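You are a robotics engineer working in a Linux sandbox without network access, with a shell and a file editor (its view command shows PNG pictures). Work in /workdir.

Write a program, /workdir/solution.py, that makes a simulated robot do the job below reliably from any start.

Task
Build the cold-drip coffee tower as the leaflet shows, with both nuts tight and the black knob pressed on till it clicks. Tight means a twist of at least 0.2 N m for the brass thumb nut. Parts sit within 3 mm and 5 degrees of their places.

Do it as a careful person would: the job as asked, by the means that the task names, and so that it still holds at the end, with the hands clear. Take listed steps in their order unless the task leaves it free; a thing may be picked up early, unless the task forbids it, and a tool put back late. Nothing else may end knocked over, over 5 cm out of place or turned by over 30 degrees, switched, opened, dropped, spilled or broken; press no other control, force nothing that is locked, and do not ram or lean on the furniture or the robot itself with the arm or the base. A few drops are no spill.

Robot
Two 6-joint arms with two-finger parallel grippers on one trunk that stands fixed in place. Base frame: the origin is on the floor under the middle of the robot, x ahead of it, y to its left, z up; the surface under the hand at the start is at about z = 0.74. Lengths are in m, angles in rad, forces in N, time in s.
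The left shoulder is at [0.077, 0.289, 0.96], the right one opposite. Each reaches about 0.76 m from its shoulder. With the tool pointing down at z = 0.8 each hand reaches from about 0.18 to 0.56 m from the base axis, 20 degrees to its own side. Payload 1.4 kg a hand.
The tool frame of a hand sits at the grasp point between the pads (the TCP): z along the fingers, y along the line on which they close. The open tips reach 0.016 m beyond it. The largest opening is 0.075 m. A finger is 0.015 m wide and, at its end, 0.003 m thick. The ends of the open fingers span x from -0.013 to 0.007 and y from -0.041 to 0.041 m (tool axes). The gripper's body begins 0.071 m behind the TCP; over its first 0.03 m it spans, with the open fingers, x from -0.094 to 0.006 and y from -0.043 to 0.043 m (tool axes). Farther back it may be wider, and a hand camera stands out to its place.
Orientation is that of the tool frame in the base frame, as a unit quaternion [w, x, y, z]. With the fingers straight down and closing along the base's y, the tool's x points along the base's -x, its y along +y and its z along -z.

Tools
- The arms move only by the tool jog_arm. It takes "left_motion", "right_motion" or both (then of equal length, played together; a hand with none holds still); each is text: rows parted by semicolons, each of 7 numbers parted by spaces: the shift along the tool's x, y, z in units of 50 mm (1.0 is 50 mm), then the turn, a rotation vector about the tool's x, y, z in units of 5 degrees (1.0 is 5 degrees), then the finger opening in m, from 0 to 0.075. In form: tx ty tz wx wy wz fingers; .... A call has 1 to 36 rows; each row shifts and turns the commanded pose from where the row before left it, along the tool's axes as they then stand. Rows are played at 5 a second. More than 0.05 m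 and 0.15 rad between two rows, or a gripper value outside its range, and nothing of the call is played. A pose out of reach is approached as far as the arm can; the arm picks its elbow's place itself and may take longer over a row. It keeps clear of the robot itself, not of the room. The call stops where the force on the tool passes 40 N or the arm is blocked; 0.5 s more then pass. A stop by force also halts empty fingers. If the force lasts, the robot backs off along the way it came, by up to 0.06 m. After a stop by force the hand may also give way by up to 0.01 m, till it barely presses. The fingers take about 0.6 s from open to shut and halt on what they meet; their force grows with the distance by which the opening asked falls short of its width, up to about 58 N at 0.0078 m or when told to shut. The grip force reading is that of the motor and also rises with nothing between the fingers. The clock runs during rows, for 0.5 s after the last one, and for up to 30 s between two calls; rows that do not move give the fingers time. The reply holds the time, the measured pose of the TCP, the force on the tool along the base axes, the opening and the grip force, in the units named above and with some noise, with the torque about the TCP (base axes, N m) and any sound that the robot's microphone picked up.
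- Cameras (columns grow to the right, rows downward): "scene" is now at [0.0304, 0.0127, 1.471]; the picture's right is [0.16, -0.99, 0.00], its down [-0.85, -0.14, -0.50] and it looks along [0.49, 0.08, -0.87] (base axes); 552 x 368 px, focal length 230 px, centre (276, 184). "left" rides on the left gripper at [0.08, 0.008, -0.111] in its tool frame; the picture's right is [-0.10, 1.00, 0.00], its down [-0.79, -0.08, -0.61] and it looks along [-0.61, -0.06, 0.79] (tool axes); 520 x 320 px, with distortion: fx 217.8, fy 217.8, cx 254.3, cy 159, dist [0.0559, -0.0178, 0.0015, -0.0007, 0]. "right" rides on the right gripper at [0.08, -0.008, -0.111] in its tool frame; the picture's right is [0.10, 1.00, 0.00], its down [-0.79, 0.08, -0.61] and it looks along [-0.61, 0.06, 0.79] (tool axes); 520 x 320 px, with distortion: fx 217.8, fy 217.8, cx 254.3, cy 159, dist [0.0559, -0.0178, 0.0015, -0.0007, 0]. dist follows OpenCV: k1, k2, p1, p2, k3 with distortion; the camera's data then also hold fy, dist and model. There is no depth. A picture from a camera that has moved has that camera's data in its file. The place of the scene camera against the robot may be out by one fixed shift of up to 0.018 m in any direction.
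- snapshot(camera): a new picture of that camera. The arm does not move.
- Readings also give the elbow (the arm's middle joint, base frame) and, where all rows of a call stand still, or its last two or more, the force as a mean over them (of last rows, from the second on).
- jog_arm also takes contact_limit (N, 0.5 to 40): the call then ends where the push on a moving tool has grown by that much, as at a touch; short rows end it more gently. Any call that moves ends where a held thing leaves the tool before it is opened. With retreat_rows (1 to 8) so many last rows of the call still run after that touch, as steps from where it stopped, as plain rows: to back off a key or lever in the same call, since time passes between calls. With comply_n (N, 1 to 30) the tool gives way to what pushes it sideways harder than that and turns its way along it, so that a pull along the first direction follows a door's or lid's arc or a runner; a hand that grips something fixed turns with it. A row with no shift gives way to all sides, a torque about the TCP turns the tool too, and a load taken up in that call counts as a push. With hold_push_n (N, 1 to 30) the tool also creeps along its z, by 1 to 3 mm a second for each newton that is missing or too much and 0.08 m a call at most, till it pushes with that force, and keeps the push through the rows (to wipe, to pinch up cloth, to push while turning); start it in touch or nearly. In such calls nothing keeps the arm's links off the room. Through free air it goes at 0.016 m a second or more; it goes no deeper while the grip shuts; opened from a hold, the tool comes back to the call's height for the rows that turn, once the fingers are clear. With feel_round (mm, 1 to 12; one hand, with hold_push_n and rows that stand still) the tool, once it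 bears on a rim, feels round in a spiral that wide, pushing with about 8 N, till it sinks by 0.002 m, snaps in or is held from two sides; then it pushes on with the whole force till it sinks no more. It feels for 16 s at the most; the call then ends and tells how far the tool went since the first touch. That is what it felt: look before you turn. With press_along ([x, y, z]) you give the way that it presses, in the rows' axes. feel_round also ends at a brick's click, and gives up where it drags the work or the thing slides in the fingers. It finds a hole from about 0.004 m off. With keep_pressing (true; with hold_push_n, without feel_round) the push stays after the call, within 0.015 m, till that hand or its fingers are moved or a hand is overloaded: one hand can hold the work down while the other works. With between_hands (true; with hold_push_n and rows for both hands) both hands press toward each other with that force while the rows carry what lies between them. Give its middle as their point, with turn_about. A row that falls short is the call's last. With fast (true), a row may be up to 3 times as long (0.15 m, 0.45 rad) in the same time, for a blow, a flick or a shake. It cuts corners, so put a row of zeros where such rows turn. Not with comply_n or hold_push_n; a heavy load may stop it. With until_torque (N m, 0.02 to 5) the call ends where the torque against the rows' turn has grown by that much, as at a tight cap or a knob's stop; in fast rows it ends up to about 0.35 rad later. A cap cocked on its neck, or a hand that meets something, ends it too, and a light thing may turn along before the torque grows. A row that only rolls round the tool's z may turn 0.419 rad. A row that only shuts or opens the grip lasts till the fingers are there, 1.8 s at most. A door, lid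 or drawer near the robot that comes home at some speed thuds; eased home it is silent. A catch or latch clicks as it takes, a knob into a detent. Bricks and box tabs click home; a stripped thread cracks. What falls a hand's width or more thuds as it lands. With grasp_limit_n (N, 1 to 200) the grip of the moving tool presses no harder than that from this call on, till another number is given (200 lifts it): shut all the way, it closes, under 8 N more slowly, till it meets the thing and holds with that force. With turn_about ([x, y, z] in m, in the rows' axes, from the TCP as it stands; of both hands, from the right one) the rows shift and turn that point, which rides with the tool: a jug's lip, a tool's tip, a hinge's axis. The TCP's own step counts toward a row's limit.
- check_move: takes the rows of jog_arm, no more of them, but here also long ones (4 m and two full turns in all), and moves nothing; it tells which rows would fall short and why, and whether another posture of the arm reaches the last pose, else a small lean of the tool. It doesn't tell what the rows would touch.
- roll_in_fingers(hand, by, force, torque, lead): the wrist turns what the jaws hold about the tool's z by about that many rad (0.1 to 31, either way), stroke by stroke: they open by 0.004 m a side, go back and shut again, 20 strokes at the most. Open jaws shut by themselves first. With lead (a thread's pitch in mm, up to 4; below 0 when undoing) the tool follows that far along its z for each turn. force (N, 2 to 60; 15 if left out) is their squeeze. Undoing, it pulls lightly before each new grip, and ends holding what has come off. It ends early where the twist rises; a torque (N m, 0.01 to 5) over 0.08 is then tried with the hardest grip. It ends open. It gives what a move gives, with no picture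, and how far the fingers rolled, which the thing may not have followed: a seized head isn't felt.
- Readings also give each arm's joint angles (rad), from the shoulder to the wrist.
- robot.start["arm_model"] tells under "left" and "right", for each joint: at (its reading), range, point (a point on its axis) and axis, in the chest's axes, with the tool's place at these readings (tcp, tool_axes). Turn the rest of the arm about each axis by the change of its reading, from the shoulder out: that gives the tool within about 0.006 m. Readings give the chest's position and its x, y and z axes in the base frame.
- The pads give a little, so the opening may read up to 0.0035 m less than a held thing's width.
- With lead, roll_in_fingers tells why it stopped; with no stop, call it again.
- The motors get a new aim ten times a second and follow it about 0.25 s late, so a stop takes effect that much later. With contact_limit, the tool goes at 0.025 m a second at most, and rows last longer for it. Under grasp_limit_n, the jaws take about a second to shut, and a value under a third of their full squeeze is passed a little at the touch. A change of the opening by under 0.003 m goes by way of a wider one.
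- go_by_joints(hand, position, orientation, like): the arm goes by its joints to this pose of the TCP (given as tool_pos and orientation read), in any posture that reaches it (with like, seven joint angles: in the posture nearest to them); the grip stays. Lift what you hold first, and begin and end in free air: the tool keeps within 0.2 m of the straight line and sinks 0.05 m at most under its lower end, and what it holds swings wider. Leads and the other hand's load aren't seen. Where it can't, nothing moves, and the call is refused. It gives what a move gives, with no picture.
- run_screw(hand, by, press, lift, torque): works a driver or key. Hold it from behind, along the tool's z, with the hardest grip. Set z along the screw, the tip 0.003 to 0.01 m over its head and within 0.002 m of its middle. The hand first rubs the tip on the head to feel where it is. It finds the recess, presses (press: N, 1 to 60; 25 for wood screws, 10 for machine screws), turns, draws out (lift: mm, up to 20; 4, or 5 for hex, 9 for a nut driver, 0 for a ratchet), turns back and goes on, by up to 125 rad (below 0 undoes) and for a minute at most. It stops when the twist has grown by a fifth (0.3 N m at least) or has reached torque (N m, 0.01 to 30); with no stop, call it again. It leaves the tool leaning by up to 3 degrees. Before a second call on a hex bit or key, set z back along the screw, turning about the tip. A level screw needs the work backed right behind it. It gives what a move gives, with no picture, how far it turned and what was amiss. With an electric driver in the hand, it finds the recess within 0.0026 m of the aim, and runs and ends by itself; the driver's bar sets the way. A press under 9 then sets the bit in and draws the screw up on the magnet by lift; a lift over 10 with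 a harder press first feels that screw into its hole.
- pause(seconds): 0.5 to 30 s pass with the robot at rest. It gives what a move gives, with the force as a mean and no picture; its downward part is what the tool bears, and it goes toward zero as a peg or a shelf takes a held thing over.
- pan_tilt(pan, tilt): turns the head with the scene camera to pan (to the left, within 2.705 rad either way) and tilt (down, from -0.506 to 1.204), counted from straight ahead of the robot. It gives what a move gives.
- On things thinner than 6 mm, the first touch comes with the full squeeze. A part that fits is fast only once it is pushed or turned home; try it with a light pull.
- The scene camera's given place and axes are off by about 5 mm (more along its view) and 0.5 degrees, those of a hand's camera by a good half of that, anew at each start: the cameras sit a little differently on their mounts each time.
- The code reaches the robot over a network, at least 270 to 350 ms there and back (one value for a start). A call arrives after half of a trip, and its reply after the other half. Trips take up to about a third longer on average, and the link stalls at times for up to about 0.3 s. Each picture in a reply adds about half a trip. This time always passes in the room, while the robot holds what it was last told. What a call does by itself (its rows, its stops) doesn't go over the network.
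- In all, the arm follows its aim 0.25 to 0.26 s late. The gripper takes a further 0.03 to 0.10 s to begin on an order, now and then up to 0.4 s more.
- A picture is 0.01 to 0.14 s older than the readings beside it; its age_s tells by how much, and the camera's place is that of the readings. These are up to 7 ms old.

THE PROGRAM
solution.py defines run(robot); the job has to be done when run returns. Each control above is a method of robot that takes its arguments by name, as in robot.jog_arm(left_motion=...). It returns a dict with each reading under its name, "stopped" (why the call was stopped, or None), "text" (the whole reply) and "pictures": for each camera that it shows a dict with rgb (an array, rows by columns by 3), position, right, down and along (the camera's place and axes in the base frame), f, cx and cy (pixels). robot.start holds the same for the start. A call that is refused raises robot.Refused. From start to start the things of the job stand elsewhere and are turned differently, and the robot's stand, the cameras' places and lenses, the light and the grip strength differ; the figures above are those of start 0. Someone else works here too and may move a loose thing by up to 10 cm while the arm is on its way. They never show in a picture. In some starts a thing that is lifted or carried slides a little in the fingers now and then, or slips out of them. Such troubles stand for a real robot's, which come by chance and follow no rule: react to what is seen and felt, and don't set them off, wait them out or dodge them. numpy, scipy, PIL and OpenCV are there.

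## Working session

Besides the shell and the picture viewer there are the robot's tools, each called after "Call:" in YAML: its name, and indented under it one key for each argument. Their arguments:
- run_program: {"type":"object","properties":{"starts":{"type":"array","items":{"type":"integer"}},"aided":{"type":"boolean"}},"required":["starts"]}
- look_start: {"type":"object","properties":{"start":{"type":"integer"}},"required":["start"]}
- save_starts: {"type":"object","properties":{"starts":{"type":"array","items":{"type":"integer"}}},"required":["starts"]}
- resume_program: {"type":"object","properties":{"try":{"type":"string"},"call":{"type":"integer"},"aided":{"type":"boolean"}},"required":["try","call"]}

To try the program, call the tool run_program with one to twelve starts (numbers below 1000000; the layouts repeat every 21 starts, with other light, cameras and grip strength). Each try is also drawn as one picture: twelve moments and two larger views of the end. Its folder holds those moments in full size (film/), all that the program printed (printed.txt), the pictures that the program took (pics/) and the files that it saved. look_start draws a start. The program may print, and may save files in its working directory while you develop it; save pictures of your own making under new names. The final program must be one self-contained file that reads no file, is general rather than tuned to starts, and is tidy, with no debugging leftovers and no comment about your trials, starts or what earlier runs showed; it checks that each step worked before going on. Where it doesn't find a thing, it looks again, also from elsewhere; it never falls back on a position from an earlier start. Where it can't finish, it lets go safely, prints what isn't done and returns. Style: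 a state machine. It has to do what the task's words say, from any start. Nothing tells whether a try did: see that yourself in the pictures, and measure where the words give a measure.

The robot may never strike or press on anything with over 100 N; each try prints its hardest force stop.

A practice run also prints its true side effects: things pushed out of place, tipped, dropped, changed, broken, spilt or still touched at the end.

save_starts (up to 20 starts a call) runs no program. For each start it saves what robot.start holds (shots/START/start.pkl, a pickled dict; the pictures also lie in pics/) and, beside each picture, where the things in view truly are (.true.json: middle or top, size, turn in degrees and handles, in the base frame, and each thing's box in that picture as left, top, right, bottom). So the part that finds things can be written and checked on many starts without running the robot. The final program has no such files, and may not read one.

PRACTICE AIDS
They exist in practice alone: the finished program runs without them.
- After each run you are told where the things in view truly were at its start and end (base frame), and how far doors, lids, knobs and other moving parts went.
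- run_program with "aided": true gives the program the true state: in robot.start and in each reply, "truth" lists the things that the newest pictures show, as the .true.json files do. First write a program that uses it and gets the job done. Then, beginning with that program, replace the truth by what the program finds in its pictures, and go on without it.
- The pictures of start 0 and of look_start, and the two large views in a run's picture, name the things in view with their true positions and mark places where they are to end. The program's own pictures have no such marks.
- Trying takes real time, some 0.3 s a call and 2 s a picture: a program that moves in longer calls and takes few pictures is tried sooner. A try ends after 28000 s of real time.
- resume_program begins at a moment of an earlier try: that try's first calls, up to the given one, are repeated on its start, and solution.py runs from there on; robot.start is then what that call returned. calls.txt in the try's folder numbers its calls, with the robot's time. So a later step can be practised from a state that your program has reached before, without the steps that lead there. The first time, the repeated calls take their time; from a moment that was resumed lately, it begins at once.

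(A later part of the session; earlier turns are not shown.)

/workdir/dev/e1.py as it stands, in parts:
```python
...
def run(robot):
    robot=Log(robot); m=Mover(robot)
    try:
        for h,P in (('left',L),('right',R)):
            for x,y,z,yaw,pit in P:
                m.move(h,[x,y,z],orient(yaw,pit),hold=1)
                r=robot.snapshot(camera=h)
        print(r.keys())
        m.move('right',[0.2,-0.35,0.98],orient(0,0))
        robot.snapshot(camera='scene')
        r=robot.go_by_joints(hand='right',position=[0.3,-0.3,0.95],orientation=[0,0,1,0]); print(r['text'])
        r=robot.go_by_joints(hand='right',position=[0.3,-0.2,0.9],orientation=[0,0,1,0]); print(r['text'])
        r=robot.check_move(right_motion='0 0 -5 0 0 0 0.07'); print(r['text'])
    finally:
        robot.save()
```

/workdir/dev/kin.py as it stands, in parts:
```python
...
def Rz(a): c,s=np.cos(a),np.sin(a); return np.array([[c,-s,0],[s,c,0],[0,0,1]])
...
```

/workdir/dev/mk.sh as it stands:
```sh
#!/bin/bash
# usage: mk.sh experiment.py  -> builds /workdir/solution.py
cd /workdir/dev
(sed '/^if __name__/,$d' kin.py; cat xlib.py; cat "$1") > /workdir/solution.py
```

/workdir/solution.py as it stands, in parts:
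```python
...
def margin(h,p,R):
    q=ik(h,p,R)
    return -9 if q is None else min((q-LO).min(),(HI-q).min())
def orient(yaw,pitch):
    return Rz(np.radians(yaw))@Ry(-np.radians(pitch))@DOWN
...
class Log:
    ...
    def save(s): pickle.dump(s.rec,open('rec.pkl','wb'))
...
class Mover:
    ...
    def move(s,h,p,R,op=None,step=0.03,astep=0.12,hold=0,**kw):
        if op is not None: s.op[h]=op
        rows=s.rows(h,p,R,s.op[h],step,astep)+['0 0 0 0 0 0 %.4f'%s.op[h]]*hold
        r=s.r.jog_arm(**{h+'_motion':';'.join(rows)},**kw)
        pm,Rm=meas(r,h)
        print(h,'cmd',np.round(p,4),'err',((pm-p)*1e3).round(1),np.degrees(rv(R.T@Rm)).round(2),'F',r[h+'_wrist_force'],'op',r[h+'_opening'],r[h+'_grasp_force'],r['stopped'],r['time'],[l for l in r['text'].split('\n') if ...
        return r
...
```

```bash
cd /workdir && grep cmd runs/004_start0/printed.txt | cut -c1-130; ls runs/004_start0; python3 -c "
import pickle,cv2,numpy as np
rec=pickle.load(open('runs/004_start0/rec.pkl','rb'))
ims=[]
names=set()
for n,kw,r in rec:
    if n=='snapshot':
        im=r['pictures'][kw['camera']]['rgb'][:,:,::-1]
        for t in r['truth']: 
            if t['name'] not in names: names.add(t['name']); print(t)
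        if kw['camera']!='scene':
            im=im[::-1,::-1].copy(); cv2.putText(im,str(len(ims)),(5,20),0,0.7,(0,0,255),2); ims.append(im)
print(len(ims))
sel=[0,3,5,6,7,8,9,10,11,12,13,17]
cv2.imwrite('tmp/a.png',np.vstack([np.hstack([ims[j] for j in sel[i*3:i*3+3]]) for i in range(4)]))
sel=[22,25,26,27,28,29,30,31,32,33,34,35]
cv2.imwrite('tmp/b.png',np.vstack([np.hstack([ims[j] for j in sel[i*3:i*3+3]]) for i in range(4)]))
"
```

```text
left cmd [0.28 0.2  0.98] err [ 5.7 -3.1 -1.1] [-0.34 -0.8  -0.46] F [1.5, -1.1, 0.6] op 0.0748 0.0 None 1.5 []
left cmd [0.25 0.3  0.98] err [ 7.3  0.9 -0.7] [-0.69 -0.8  -0.8 ] F [2.2, -0.3, 0.4] op 0.0748 0.1 None 4.0 []
left cmd [0.25 0.3  0.98] err [6.6 1.6 0. ] [-1.03 -0.48 -1.46] F [1.8, 0.0, 0.5] op 0.0748 0.0 None 6.9 []
left cmd [0.25 0.3  0.98] err [6.2 0.3 0.8] [-0.91  0.16 -1.36] F [2.5, -0.4, 1.1] op 0.0748 0.0 None 9.7 []
left cmd [0.27 0.28 0.98] err [-6.1  0.2 -2.1] [-1.04  0.79  1.51] F [-1.4, -0.1, -0.5] op 0.0748 0.1 None 14.6 []
left cmd [0.3  0.28 0.9 ] err [1.1 1.4 6. ] [-0.46 -0.46 -1.49] F [0.0, 0.2, 0.8] op 0.0748 0.1 None 17.2 []
left cmd [0.36 0.26 0.87] err [-8.1  4.3  0.9] [-0.46  0.57  0.23] F [-2.2, 0.0, -0.7] op 0.0748 0.0 None 19.4 []
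left cmd [0.4  0.3  0.87] err [-0.9  1.   1.6] [-0.46 -1.15 -0.92] F [-2.4, -0.4, 0.1] op 0.0748 0.0 None 21.5 []
left cmd [0.48 0.3  0.87] err [1.1 1.3 4.7] [-0.46 -1.6  -0.69] F [-3.5, 0.3, -0.4] op 0.0748 0.2 None 23.8 []
left cmd [0.48 0.3  0.92] err [-2.7  0.6 -3.2] [-0.46  1.36 -0.62] F [1.3, 0.1, 0.1] op 0.0748 0.1 None 26.0 []
left cmd [0.45 0.28 0.92] err [-2.  -0.1 -6.4] [-0.53  1.86 -1.19] F [3.2, -0.1, 0.6] op 0.0748 0.0 None 28.6 []
left cmd [0.4  0.25 0.92] err [6.6 3.8 1.3] [-1.61 -0.64 -1.01] F [1.8, 0.5, 0.7] op 0.0748 0.0 None 30.8 []
left cmd [0.38 0.2  0.92] err [-2.  -1.2 -3.1] [1.08 1.21 0.32] F [1.7, -0.9, 0.2] op 0.0748 0.1 None 32.9 []
left cmd [0.38 0.2  1.  ] err [ 2.6  0.3 -4.2] [ 0.28 -0.52 -0.21] F [0.4, 0.1, -1.4] op 0.0748 0.1 None 35.1 []
left cmd [0.36 0.2  1.05] err [ 0.4  0.5 -1.3] [ 0.33 -1.17  0.17] F [-0.6, 0.5, -1.7] op 0.0748 0.2 None 37.5 []
left cmd [0.33 0.15 1.  ] err [-1.2  0.1 -1.6] [ 0.86 -0.68  0.45] F [-1.1, 0.4, -1.1] op 0.0748 0.0 None 39.8 []
left cmd [0.28 0.1  0.9 ] err [1.7 0.7 6.3] [ 0.46 -0.48  0.49] F [0.1, 0.1, 0.5] op 0.0748 0.2 None 42.4 []
left cmd [0.28 0.1  0.82] err [ 1.8 -0.4  6. ] [ 0.38 -0.34  0.27] F [1.5, -0.4, 1.1] op 0.0748 0.2 None 44.7 []
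left cmd [0.28 0.2  0.82] err [-1.5 -0.8 -3. ] [-0.34  1.26  1.03] F [1.4, -0.4, -0.1] op 0.0748 0.1 None 47.2 []
left cmd [0.28 0.2  0.98] err [ 0.4 -1.7 -7.6] [-0.11  0.8   0.46] F [-0.1, -0.1, -1.0] op 0.0748 0.1 None 50.1 []
left cmd [0.22 0.3  0.98] err [ 5.8 -2.9  1.7] [ 0.   -1.03 -0.8 ] F [0.9, -1.0, 1.4] op 0.0748 0.0 None 52.5 []
right cmd [ 0.28 -0.15  0.98] err [-1.2  3.3  0.1] [-0.23  1.15 -0.46] F [1.5, 1.3, 0.5] op 0.0748 0.0 None 54.6 []
right cmd [ 0.28 -0.15  0.98] err [-3.2 -2.4 -1. ] [-0.67  0.49  1.72] F [0.5, -0.4, -0.9] op 0.0748 0.1 None 57.4 []
right cmd [ 0.25 -0.2   0.98] err [0.5 1.5 0.3] [-0.59 -0.19  1.77] F [2.4, 1.2, 0.5] op 0.0748 0.1 None 60.2 []
right cmd [ 0.27 -0.15  0.98] err [-6.5 -0.5 -0.2] [ 0.14  0.79 -1.7 ] F [-0.8, -1.1, -0.6] op 0.0748 0.1 None 64.8 []
right cmd [ 0.3  -0.15  0.9 ] err [2.8 2.  7.7] [-0.69 -0.7   1.58] F [0.0, -0.4, 1.3] op 0.0748 0.1 None 67.7 []
right cmd [ 0.3  -0.15  0.82] err [2.6 2.2 7.2] [-0.64 -0.35  1.11] F [0.0, -0.2, 0.7] op 0.0748 0.1 None 69.9 []
right cmd [ 0.36 -0.17  0.84] err [-2.8  3.4  1.4] [-0.46 -0.66  0.55] F [-2.2, -1.2, 0.4] op 0.0748 0.0 None 72.1 []
right cmd [ 0.42 -0.17  0.85] err [-8.   1.8  2.8] [-0.41  0.71  0.62] F [-1.8, -1.0, 0.8] op 0.0748 0.1 None 74.4 []
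right cmd [ 0.5  -0.16  0.9 ] err [-11.5  -3.1 -20.4] [0.27 3.85 0.43] F [-0.4, -0.6, -0.9] op 0.0748 0.0 None 76.9 []
right cmd [ 0.51  -0.16   0.905] err [-2.7  0.6 -9.3] [0.54 1.93 0.47] F [2.4, 1.5, 0.6] op 0.0748 0.0 None 79.1 []
right cmd [ 0.42 -0.12  0.92] err [ 6.1 -0.9 -1.5] [0.88 0.07 0.93] F [2.0, 0.2, 0.9] op 0.0748 0.1 None 81.5 []
right cmd [ 0.38 -0.08  1.  ] err [  2.2  -2.9 -11.6] [0.96 1.01 1.33] F [-0.2, -0.8, -1.4] op 0.0748 0.0 None 84.0 []
right cmd [ 0.36 -0.08  1.05] err [ 0.6 -0.7  1.6] [-0.95 -1.07 -0.63] F [-1.0, -1.0, -1.5] op 0.0748 0.1 None 86.4 []
right cmd [ 0.3  -0.05  0.95] err [ 2.1 -0.3  7.9] [-0.62 -0.73 -0.59] F [-0.2, 0.3, 0.9] op 0.0748 0.0 None 89.0 []
right cmd [ 0.28 -0.02  0.82] err [ 4.7 -0.5  7.2] [ 0.44 -1.19 -0.38] F [0.2, -1.1, 0.9] op 0.0748 0.1 None 91.7 []
right cmd [ 0.28 -0.15  0.98] err [-1.2 -2.9 -8.5] [ 1.15  0.69 -1.15] F [-0.9, 0.7, -1.6] op 0.0748 0.0 None 94.7 []
right cmd [ 0.2  -0.35  0.98] err [ 5.2 -0.6  1.7] [ 0.8  -0.57  2.18] F [0.8, -0.6, 1.2] op 0.0748 0.1 None 97.8 []
calls.txt
film
film.png
pics
printed.txt
rec.pkl
solution.py
{'name': 'tower base', 'centre': [0.447, 0.053, 0.857], 'size': [0.164, 0.096, 0.234], 'yaw': -84.0, 'tilt': 0, 'foot_top_z': [0.74, 0.974]}
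{'name': 'cork mat', 'centre': [0.326, 0.053, 0.745], 'size': [0.06, 0.06, 0.01], 'yaw': 98.0, 'tilt': 0, 'foot_top_z': [0.74, 0.75]}
{'name': 'glass carafe', 'centre': [0.385, -0.086, 0.769], 'size': [0.058, 0.058, 0.058], 'yaw': 160.0, 'tilt': 0, 'foot_top_z': [0.74, 0.798]}
{'name': 'white funnel lid', 'centre': [0.274, -0.028, 0.747], 'size': [0.058, 0.058, 0.015], 'yaw': -94.0, 'tilt': 0, 'foot_top_z': [0.74, 0.755]}
{'name': 'wooden pillar', 'centre': [0.533, -0.079, 0.793], 'size': [0.018, 0.018, 0.09], 'yaw': -89.0, 'tilt': 0, 'foot_top_z': [0.748, 0.838]}
{'name': 'tower shelf', 'centre': [0.558, 0.059, 0.745], 'size': [0.152, 0.058, 0.01], 'yaw': -94.0, 'tilt': 0, 'foot_top_z': [0.74, 0.75]}
{'name': 'black collar', 'centre': [0.259, 0.155, 0.748], 'size': [0.05, 0.05, 0.016], 'yaw': -44.0, 'tilt': 0, 'foot_top_z': [0.74, 0.756]}
{'name': 'amber grounds cylinder', 'centre': [0.366, 0.228, 0.773], 'size': [0.052, 0.052, 0.066], 'yaw': 26.0, 'tilt': 0, 'foot_top_z': [0.74, 0.806]}
{'name': 'ceramic filter disc', 'centre': [0.292, 0.341, 0.761], 'size': [0.043, 0.043, 0.043], 'yaw': 8.0, 'tilt': 0, 'foot_top_z': [0.74, 0.783]}
{'name': 'steel drip dish', 'centre': [0.458, 0.315, 0.747], 'size': [0.052, 0.052, 0.014], 'yaw': 67.0, 'tilt': 0, 'foot_top_z': [0.74, 0.754]}
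{'name': 'blue water flask', 'centre': [0.553, 0.391, 0.779], 'size': [0.058, 0.058, 0.078], 'yaw': 3.0, 'tilt': 0, 'foot_top_z': [0.74, 0.818]}
37
```

View /workdir/tmp/a.png

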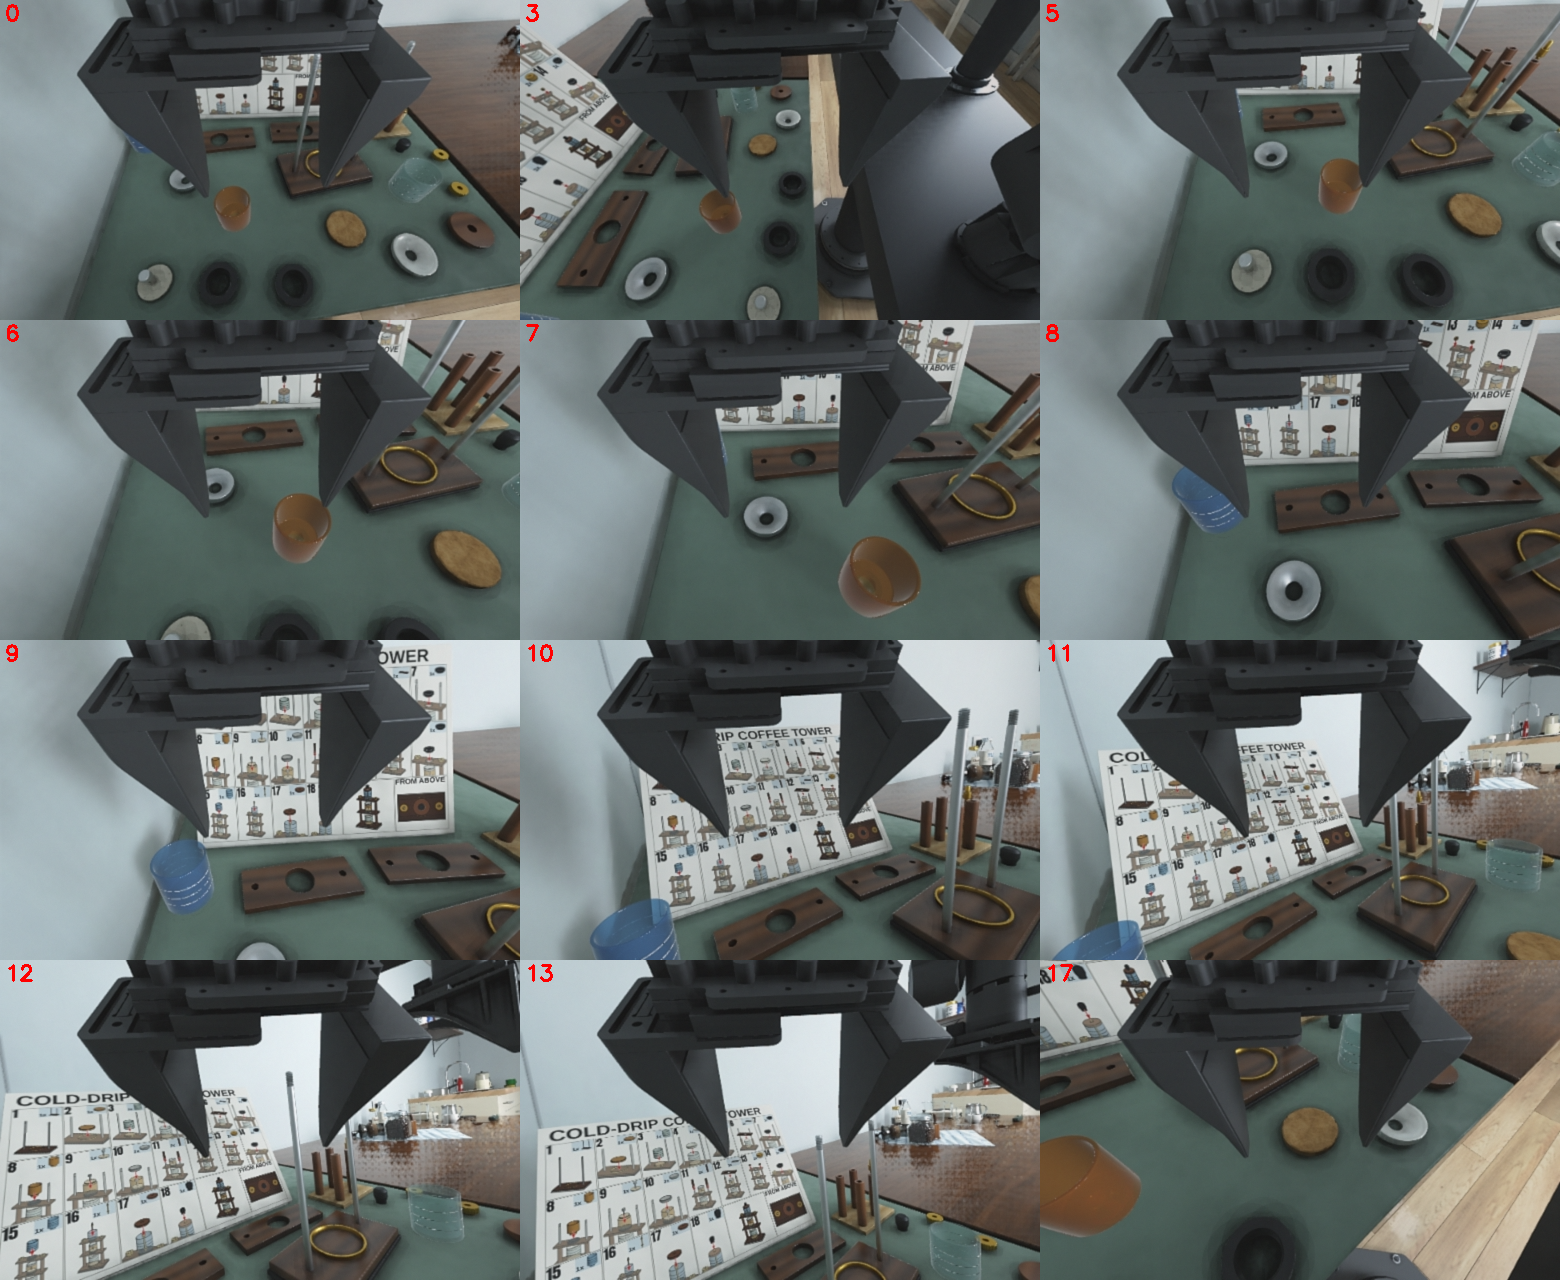

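View /workdir/tmp/b.png

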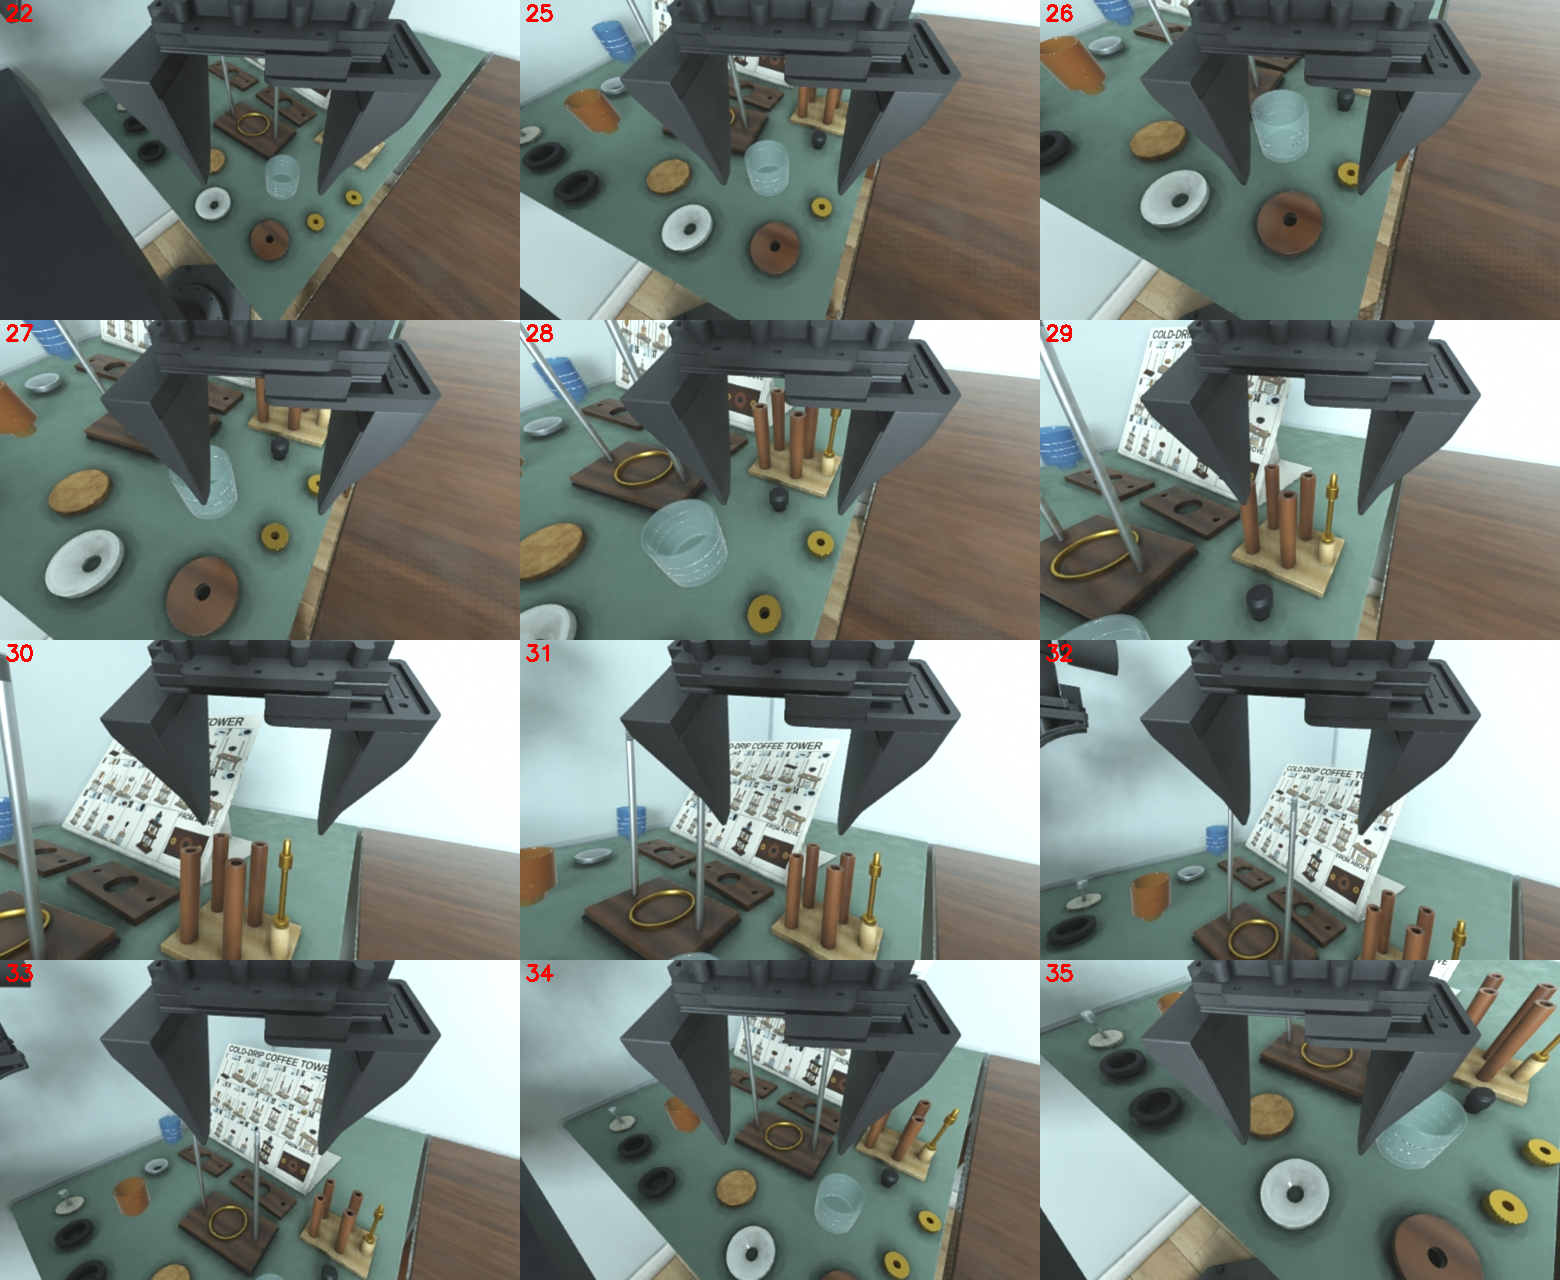

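```bash
cd /workdir/dev && cat > ov0.py <<'EOF'
import pickle,cv2,numpy as np
from kin import *
rec=pickle.load(open('../runs/004_start0/rec.pkl','rb'))
truth=rec[0][2]['truth']
def proj(c,X):
    R=np.array([c['right'],c['down'],c['along']]);Y=(X-c['position'])@R.T
    Y=Y[Y[:,2]>0.01]
    x=Y[:,:2]/Y[:,2:]; r2=(x**2).sum(1,keepdims=True); k=c.get('dist',np.zeros(5))
    x=x[r2[:,0]<3];r2=r2[r2[:,0]<3]
    x=x*(1+k[0]*r2+k[1]*r2*r2)
    return x*c['f']+[c['cx'],c['cy']]
ims=[]
a=np.linspace(0,2*np.pi,80)
for n,kw,r in rec:
    if n=='snapshot' and kw['camera']!='scene':
        c=r['pictures'][kw['camera']];im=c['rgb'][:,:,::-1].copy()
        for t in truth:
            x,y,_=t['centre'];s=t['size'];z=t['foot_top_z'][1]
            if 'tower' in t['name']:
                z=0.752
                u=np.linspace(-1,1,40);o=np.ones(40)
                P=np.vstack([np.c_[u,o],np.c_[u,-o],np.c_[o,u],np.c_[-o,u]])*[s[0]/2,s[1]/2]
                X=np.c_[P,np.zeros(160)]@Rz(np.radians(t['yaw'])).T+[x,y,z]
            else: X=np.c_[x+s[0]/2*np.cos(a),y+s[0]/2*np.sin(a),z+0*a]
            for p in proj(c,X): cv2.circle(im,(int(p[0]),int(p[1])),0,(0,0,255))
        im=im[::-1,::-1].copy(); cv2.putText(im,str(len(ims)),(5,20),0,0.7,(0,0,255),2); ims.append(im)
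sel=[0,3,5,8,11,17,22,26,28,30,32,35]
cv2.imwrite('../tmp/a.png',np.vstack([np.hstack([ims[j] for j in sel[i*3:i*3+3]]) for i in range(4)]))
EOF
python3 ov0.py
```

```text
(no output)
```

View /workdir/tmp/a.png

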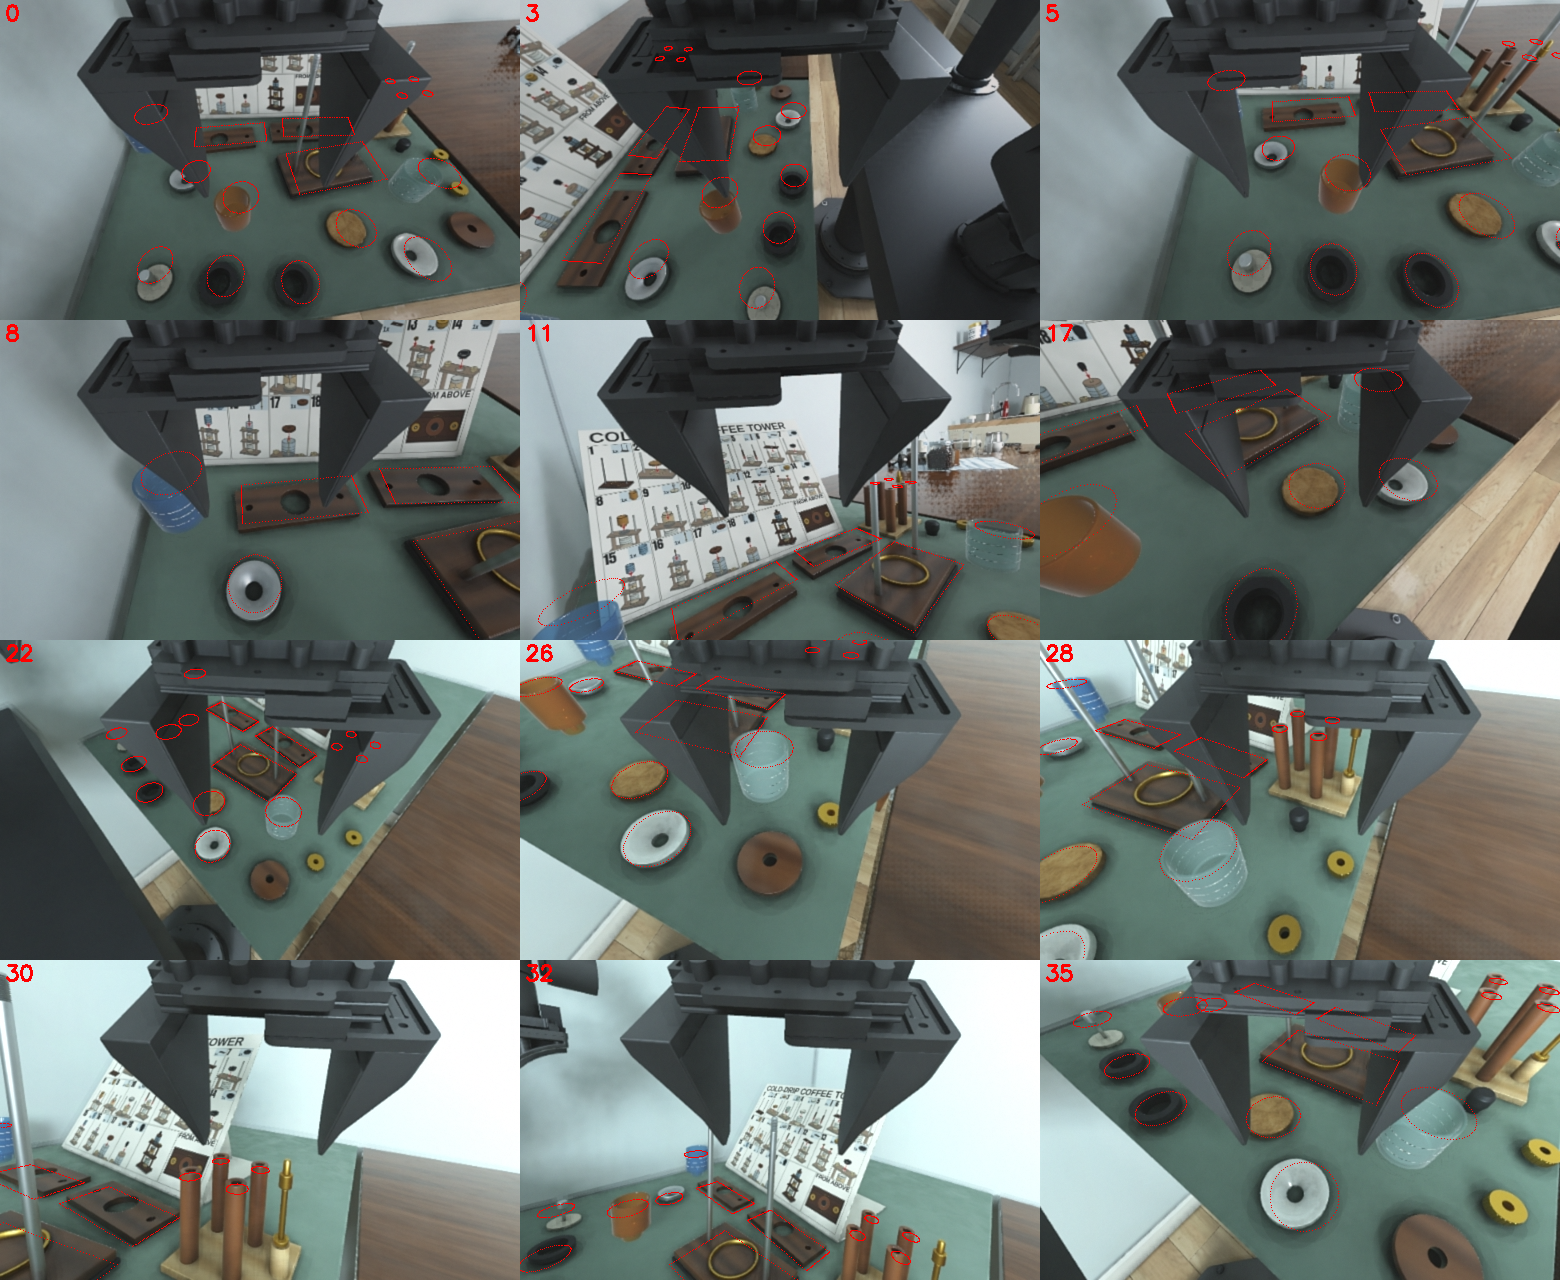

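```bash
cd /workdir/dev && cat > e2.py <<'EOF'
L=[(0.25,0.2,1.0,0,0),(0.36,0.17,1.0,-30,40),(0.425,0.125,1.005,-30,40),(0.425,0.125,1.005,-30,20),(0.36,0.2,1.0,-20,30),(0.45,0.3,0.9,0,30),(0.47,0.315,0.80,10,35),(0.53,0.31,0.84,30,40),(0.553,0.375,0.865,30,20),(0.5,0.26,0.86,0,30),(0.55,0.25,0.79,0,30),(0.45,0.27,0.9,0,30),
(0.37,0.235,0.845,-10,25),(0.385,0.235,0.845,-10,0),(0.3,0.3,0.86,0,10),(0.3,0.335,0.815,0,15),(0.285,0.2,0.80,-30,20),(0.275,0.15,0.785,-40,30),(0.3,0.0,0.79,-50,35),(0.28,0.1,0.9,-30,10),(0.22,0.3,0.98,0,0)]
R=[(0.28,-0.15,0.98,0,0),(0.29,-0.13,0.79,30,20),(0.34,-0.15,0.785,30,30),(0.42,-0.17,0.785,15,35),(0.46,-0.14,0.80,15,35),(0.47,-0.16,0.87,15,40),(0.54,-0.16,0.89,15,30),(0.545,-0.19,0.885,15,55),(0.46,-0.16,0.9,15,30),(0.38,-0.10,0.84,30,30),(0.33,0.0,0.80,50,35),(0.3,-0.1,0.95,30,10),(0.22,-0.3,0.98,0,0)]
def run(robot):
    robot=Log(robot); m=Mover(robot)
    try:
        m.move('right',[0.22,-0.3,0.98],orient(0,0))
        for h,P in (('left',L),('right',R)):
            for x,y,z,yaw,pit in P:
                m.move(h,[x,y,z],orient(yaw,pit),hold=1)
                r=robot.snapshot(camera=h)
        robot.snapshot(camera='scene')
        m.move('right',[0.28,-0.1,1.02],orient(70,30))
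        m.move('left',[0.28,0.15,1.0],orient(0,10))
        for op in (0.075,0.05,0.025,0.0):
            m.move('left',[0.28,0.15,1.0],orient(0,10),op=op,hold=3)
            robot.snapshot(camera='left');robot.snapshot(camera='right')
        m.move('left',[0.28,0.15,1.0],orient(-70,10),op=0.075)
        robot.snapshot(camera='left');robot.snapshot(camera='right')
        m.move('left',[0.28,0.15,1.02],orient(-70,30),op=0.075)
        for op in (0.075,0.05,0.025,0.0):
            m.move('right',[0.28,-0.1,1.0],orient(0,10),op=op,hold=3)
            robot.snapshot(camera='left');robot.snapshot(camera='right')
    finally:
        robot.save()
EOF
./mk.sh e2.py; cd /workdir; python3 -c "
from solution import *
for h,P in (('left',L),('right',R)):
    print([round(float(margin(h,[x,y,z],orient(yaw,pit))),2) for x,y,z,yaw,pit in P])
print(margin('right',[0.28,-0.1,1.02],orient(70,30)),margin('left',[0.28,0.15,1.0],orient(-70,10)),margin('left',[0.28,0.15,1.02],orient(-70,30)))
"
```

```text
[0.14, 0.91, 0.93, 0.4, 0.69, 1.08, 0.89, 1.17, 0.67, 1.17, 1.29, 1.09, 0.75, 0.64, 0.75, 0.58, 0.48, 0.34, 0.76, 0.69, 0.18]
[0.21, 0.62, 0.56, 0.75, 0.99, 1.0, 0.95, 1.02, 1.05, 0.9, 0.86, 0.48, 0.18]
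0.530721215963502 0.2685521894612377 0.4550747410711149
```

```bash
cd /workdir/dev && sed -i 's/(0.553,0.375,0.865,30,20)/(0.553,0.345,0.865,30,20)/; s/(0.275,0.15,0.785,-40,30),(0.3,0.0,0.79,-50,35)/(0.275,0.15,0.795,-40,30),(0.3,0.0,0.795,-50,35)/; s/(0.34,-0.15,0.785,30,30),(0.42,-0.17,0.785,15,35)/(0.34,-0.165,0.795,30,30),(0.42,-0.18,0.795,15,35)/' e2.py && ./mk.sh e2.py
```

```text
(no output)
```

Call:
run_program:
  starts: [0]
  aided: true

```text
start 0: the program ran to its end; ended at 126 s after 100 calls; force stops 0; side effects: none; picture: runs/005_start0/film.png
truly, at the start (base frame, m): tower base middle [0.447, 0.053, 0.857], turned -84.0 degrees; cork mat middle [0.326, 0.053, 0.745], turned 98.0 degrees; glass carafe middle [0.385, -0.086, 0.769], turned 160.0 degrees; white funnel lid middle [0.274, -0.028, 0.747], turned -94.0 degrees; wooden pillar middle [0.533, -0.079, 0.793], turned -89.0 degrees; wooden pillar middle [0.534, -0.127, 0.793], turned -89.0 degrees; wooden pillar middle [0.581, -0.078, 0.793], turned -89.0 degrees; wooden pillar middle [0.582, -0.126, 0.793], turned -89.0 degrees; tower shelf middle [0.558, 0.059, 0.745], turned -94.0 degrees; black collar middle [0.259, 0.155, 0.748], turned -44.0 degrees; tower shelf middle [0.553, 0.251, 0.745], turned -89.0 degrees; black collar middle [0.276, 0.255, 0.748], turned -110.0 degrees; amber grounds cylinder middle [0.366, 0.228, 0.773], turned 26.0 degrees; ceramic filter disc middle [0.292, 0.341, 0.761], turned 8.0 degrees; steel drip dish middle [0.458, 0.315, 0.747], turned 67.0 degrees; blue water flask middle [0.553, 0.391, 0.779], turned 3.0 degrees
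truly, at the end (base frame, m): tower base middle [0.447, 0.053, 0.857], turned -84.0 degrees; cork mat middle [0.326, 0.053, 0.745], turned 98.0 degrees; glass carafe middle [0.385, -0.086, 0.769], turned 160.0 degrees; white funnel lid middle [0.274, -0.028, 0.747], turned -94.0 degrees; wooden pillar middle [0.533, -0.079, 0.793], turned -89.0 degrees; wooden pillar middle [0.534, -0.127, 0.793], turned -89.0 degrees; wooden pillar middle [0.581, -0.078, 0.793], turned -89.0 degrees; wooden pillar middle [0.582, -0.126, 0.793], turned -89.0 degrees; tower shelf middle [0.558, 0.059, 0.745], turned -94.0 degrees; black collar middle [0.259, 0.155, 0.748], turned -44.0 degrees; tower shelf middle [0.553, 0.251, 0.745], turned -89.0 degrees; black collar middle [0.276, 0.255, 0.748], turned -110.0 degrees; amber grounds cylinder middle [0.366, 0.228, 0.773], turned 26.0 degrees; ceramic filter disc middle [0.292, 0.341, 0.761], turned 8.0 degrees; steel drip dish middle [0.458, 0.315, 0.747], turned 67.0 degrees; blue water flask middle [0.553, 0.391, 0.779], turned 3.0 degrees
-1.23] F [-1.5, 0.0, 0.9] op 0.0748 0.2 None 64.9 []
right cmd [ 0.46 -0.14  0.8 ] err [0.  1.1 4.9] [-0.7  -1.14 -0.49] F [-1.5, -0.7, 0.6] op 0.0748 0.0 None 67.0 []
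right cmd [ 0.47 -0.16  0.87] err [ -4.5   0.  -12.7] [0.47 1.02 0.44] F [0.1, 0.3, -1.9] op 0.0748 0.1 None 69.2 []
right cmd [ 0.54 -0.16  0.89] err [0.8 2.1 5.8] [ 0.57 -1.69  0.51] F [-2.9, -1.8, -0.6] op 0.0748 0.2 None 71.5 []
right cmd [ 0.545 -0.19   0.885] err [ -3.2   0.3 -14.1] [0.76 2.47 0.78] F [1.7, 0.6, -0.5] op 0.0748 0.1 None 73.8 []
right cmd [ 0.46 -0.16  0.9 ] err [ -3.3  -1.9 -14.3] [-0.7   1.43 -0.47] F [-0.5, -0.8, -1.1] op 0.0748 0.1 None 76.3 []
right cmd [ 0.38 -0.1   0.84] err [-1.2 -3.2 -7.1] [0.44 1.87 1.24] F [1.3, 1.1, -0.6] op 0.0748 0.1 None 78.7 []
right cmd [0.33 0.   0.8 ] err [ 4.1 -0.1  7.4] [ 0.78 -0.38  1.03] F [-0.6, -0.3, 1.3] op 0.0748 0.1 None 81.2 []
right cmd [ 0.3  -0.1   0.95] err [ -3.3   1.6 -10.2] [-0.71  1.17 -1.25] F [0.4, -0.5, -0.5] op 0.0748 0.0 None 84.1 []
right cmd [ 0.22 -0.3   0.98] err [ 7.2 -0.5  1.1] [ 0.46 -1.03  0.57] F [1.3, 0.0, 1.7] op 0.0748 0.0 None 87.4 []
right cmd [ 0.28 -0.1   1.02] err [ -4.3 -10.1  -6. ] [0.6  1.91 2.73] F [-0.9, 0.4, -1.8] op 0.0748 0.0 None 91.6 []
left cmd [0.28 0.15 1.  ] err [ 6.6 14.3 -1.1] [-2.01  4.61 -1.89] F [-0.7, 0.1, -1.1] op 0.0748 0.1 None 93.7 []
left cmd [0.28 0.15 1.  ] err [ 7.7 14.5 -0.9] [-2.54  4.15 -2.77] F [-0.2, 0.9, -0.9] op 0.0748 0.1 None 95.4 []
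left cmd [0.28 0.15 1.  ] err [ 8.1 14.4 -0.7] [-2.56  4.03 -3.  ] F [-0.7, 0.8, -1.3] op 0.0502 0.0 None 98.4 []
left cmd [0.28 0.15 1.  ] err [ 8.4 14.2 -0.4] [-2.56  3.92 -3.  ] F [0.0, 1.0, -0.6] op 0.0249 0.0 None 101.5 []
left cmd [0.28 0.15 1.  ] err [ 8.6 14.1 -0.3] [-2.68  3.92 -2.99] F [-1.1, 0.5, -0.3] op 0.0 44.5 None 104.5 []
left cmd [0.28 0.15 1.  ] err [15.6 14.3 -0.4] [ 0.25  2.72 -6.16] F [-0.2, 0.0, 0.1] op 0.0749 0.2 None 108.7 []
left cmd [0.28 0.15 1.02] err [13.  14.9  0. ] [-0.34  5.45 -5.13] F [1.4, -0.3, 2.1] op 0.0749 0.0 None 111.3 []
right cmd [ 0.28 -0.1   1.  ] err [-2.9 -1.  -0.7] [-0.87  0.24 -0.73] F [-0.6, -1.6, -1.1] op 0.0748 0.1 None 115.0 []
right cmd [ 0.28 -0.1   1.  ] err [-2.4 -1.  -0.7] [-0.74  0.24 -0.51] F [0.0, -1.0, -1.6] op 0.0497 0.0 None 118.2 []
right cmd [ 0.28 -0.1   1.  ] err [-2.1 -0.8 -0.2] [-0.85  0.24 -0.5 ] F [-1.7, -2.1, -0.6] op 0.025 0.0 None 121.3 []
right cmd [ 0.28 -0.1   1.  ] err [-1.9 -0.6  0. ] [-0.74  0.24 -0.51] F [-1.3, -1.3, -0.9] op 0.0 44.7 None 124.4 []
```

```bash
cd /workdir; python3 -c "
import pickle,cv2,numpy as np,glob
rec=pickle.load(open(sorted(glob.glob('runs/*/rec.pkl'))[-1],'rb'))
ims=[]
for n,kw,r in rec:
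    if n=='snapshot':
        im=r['pictures'][kw['camera']]['rgb'][:,:,::-1]
        if kw['camera']!='scene':
            im=im[::-1,::-1].copy(); cv2.putText(im,str(len(ims)),(5,20),0,0.7,(0,0,255),2); ims.append(im)
print(len(ims))
sel=[2,3,6,8,10,12,13,15,16,17,18,22]
cv2.imwrite('tmp/a.png',np.vstack([np.hstack([ims[j] for j in sel[i*3:i*3+3]]) for i in range(4)]))
sel=[23,24,25,27,28,30,31,35,40,41,43,44]
cv2.imwrite('tmp/b.png',np.vstack([np.hstack([ims[j] for j in sel[i*3:i*3+3]]) for i in range(4)]))
"
```

```text
52
```

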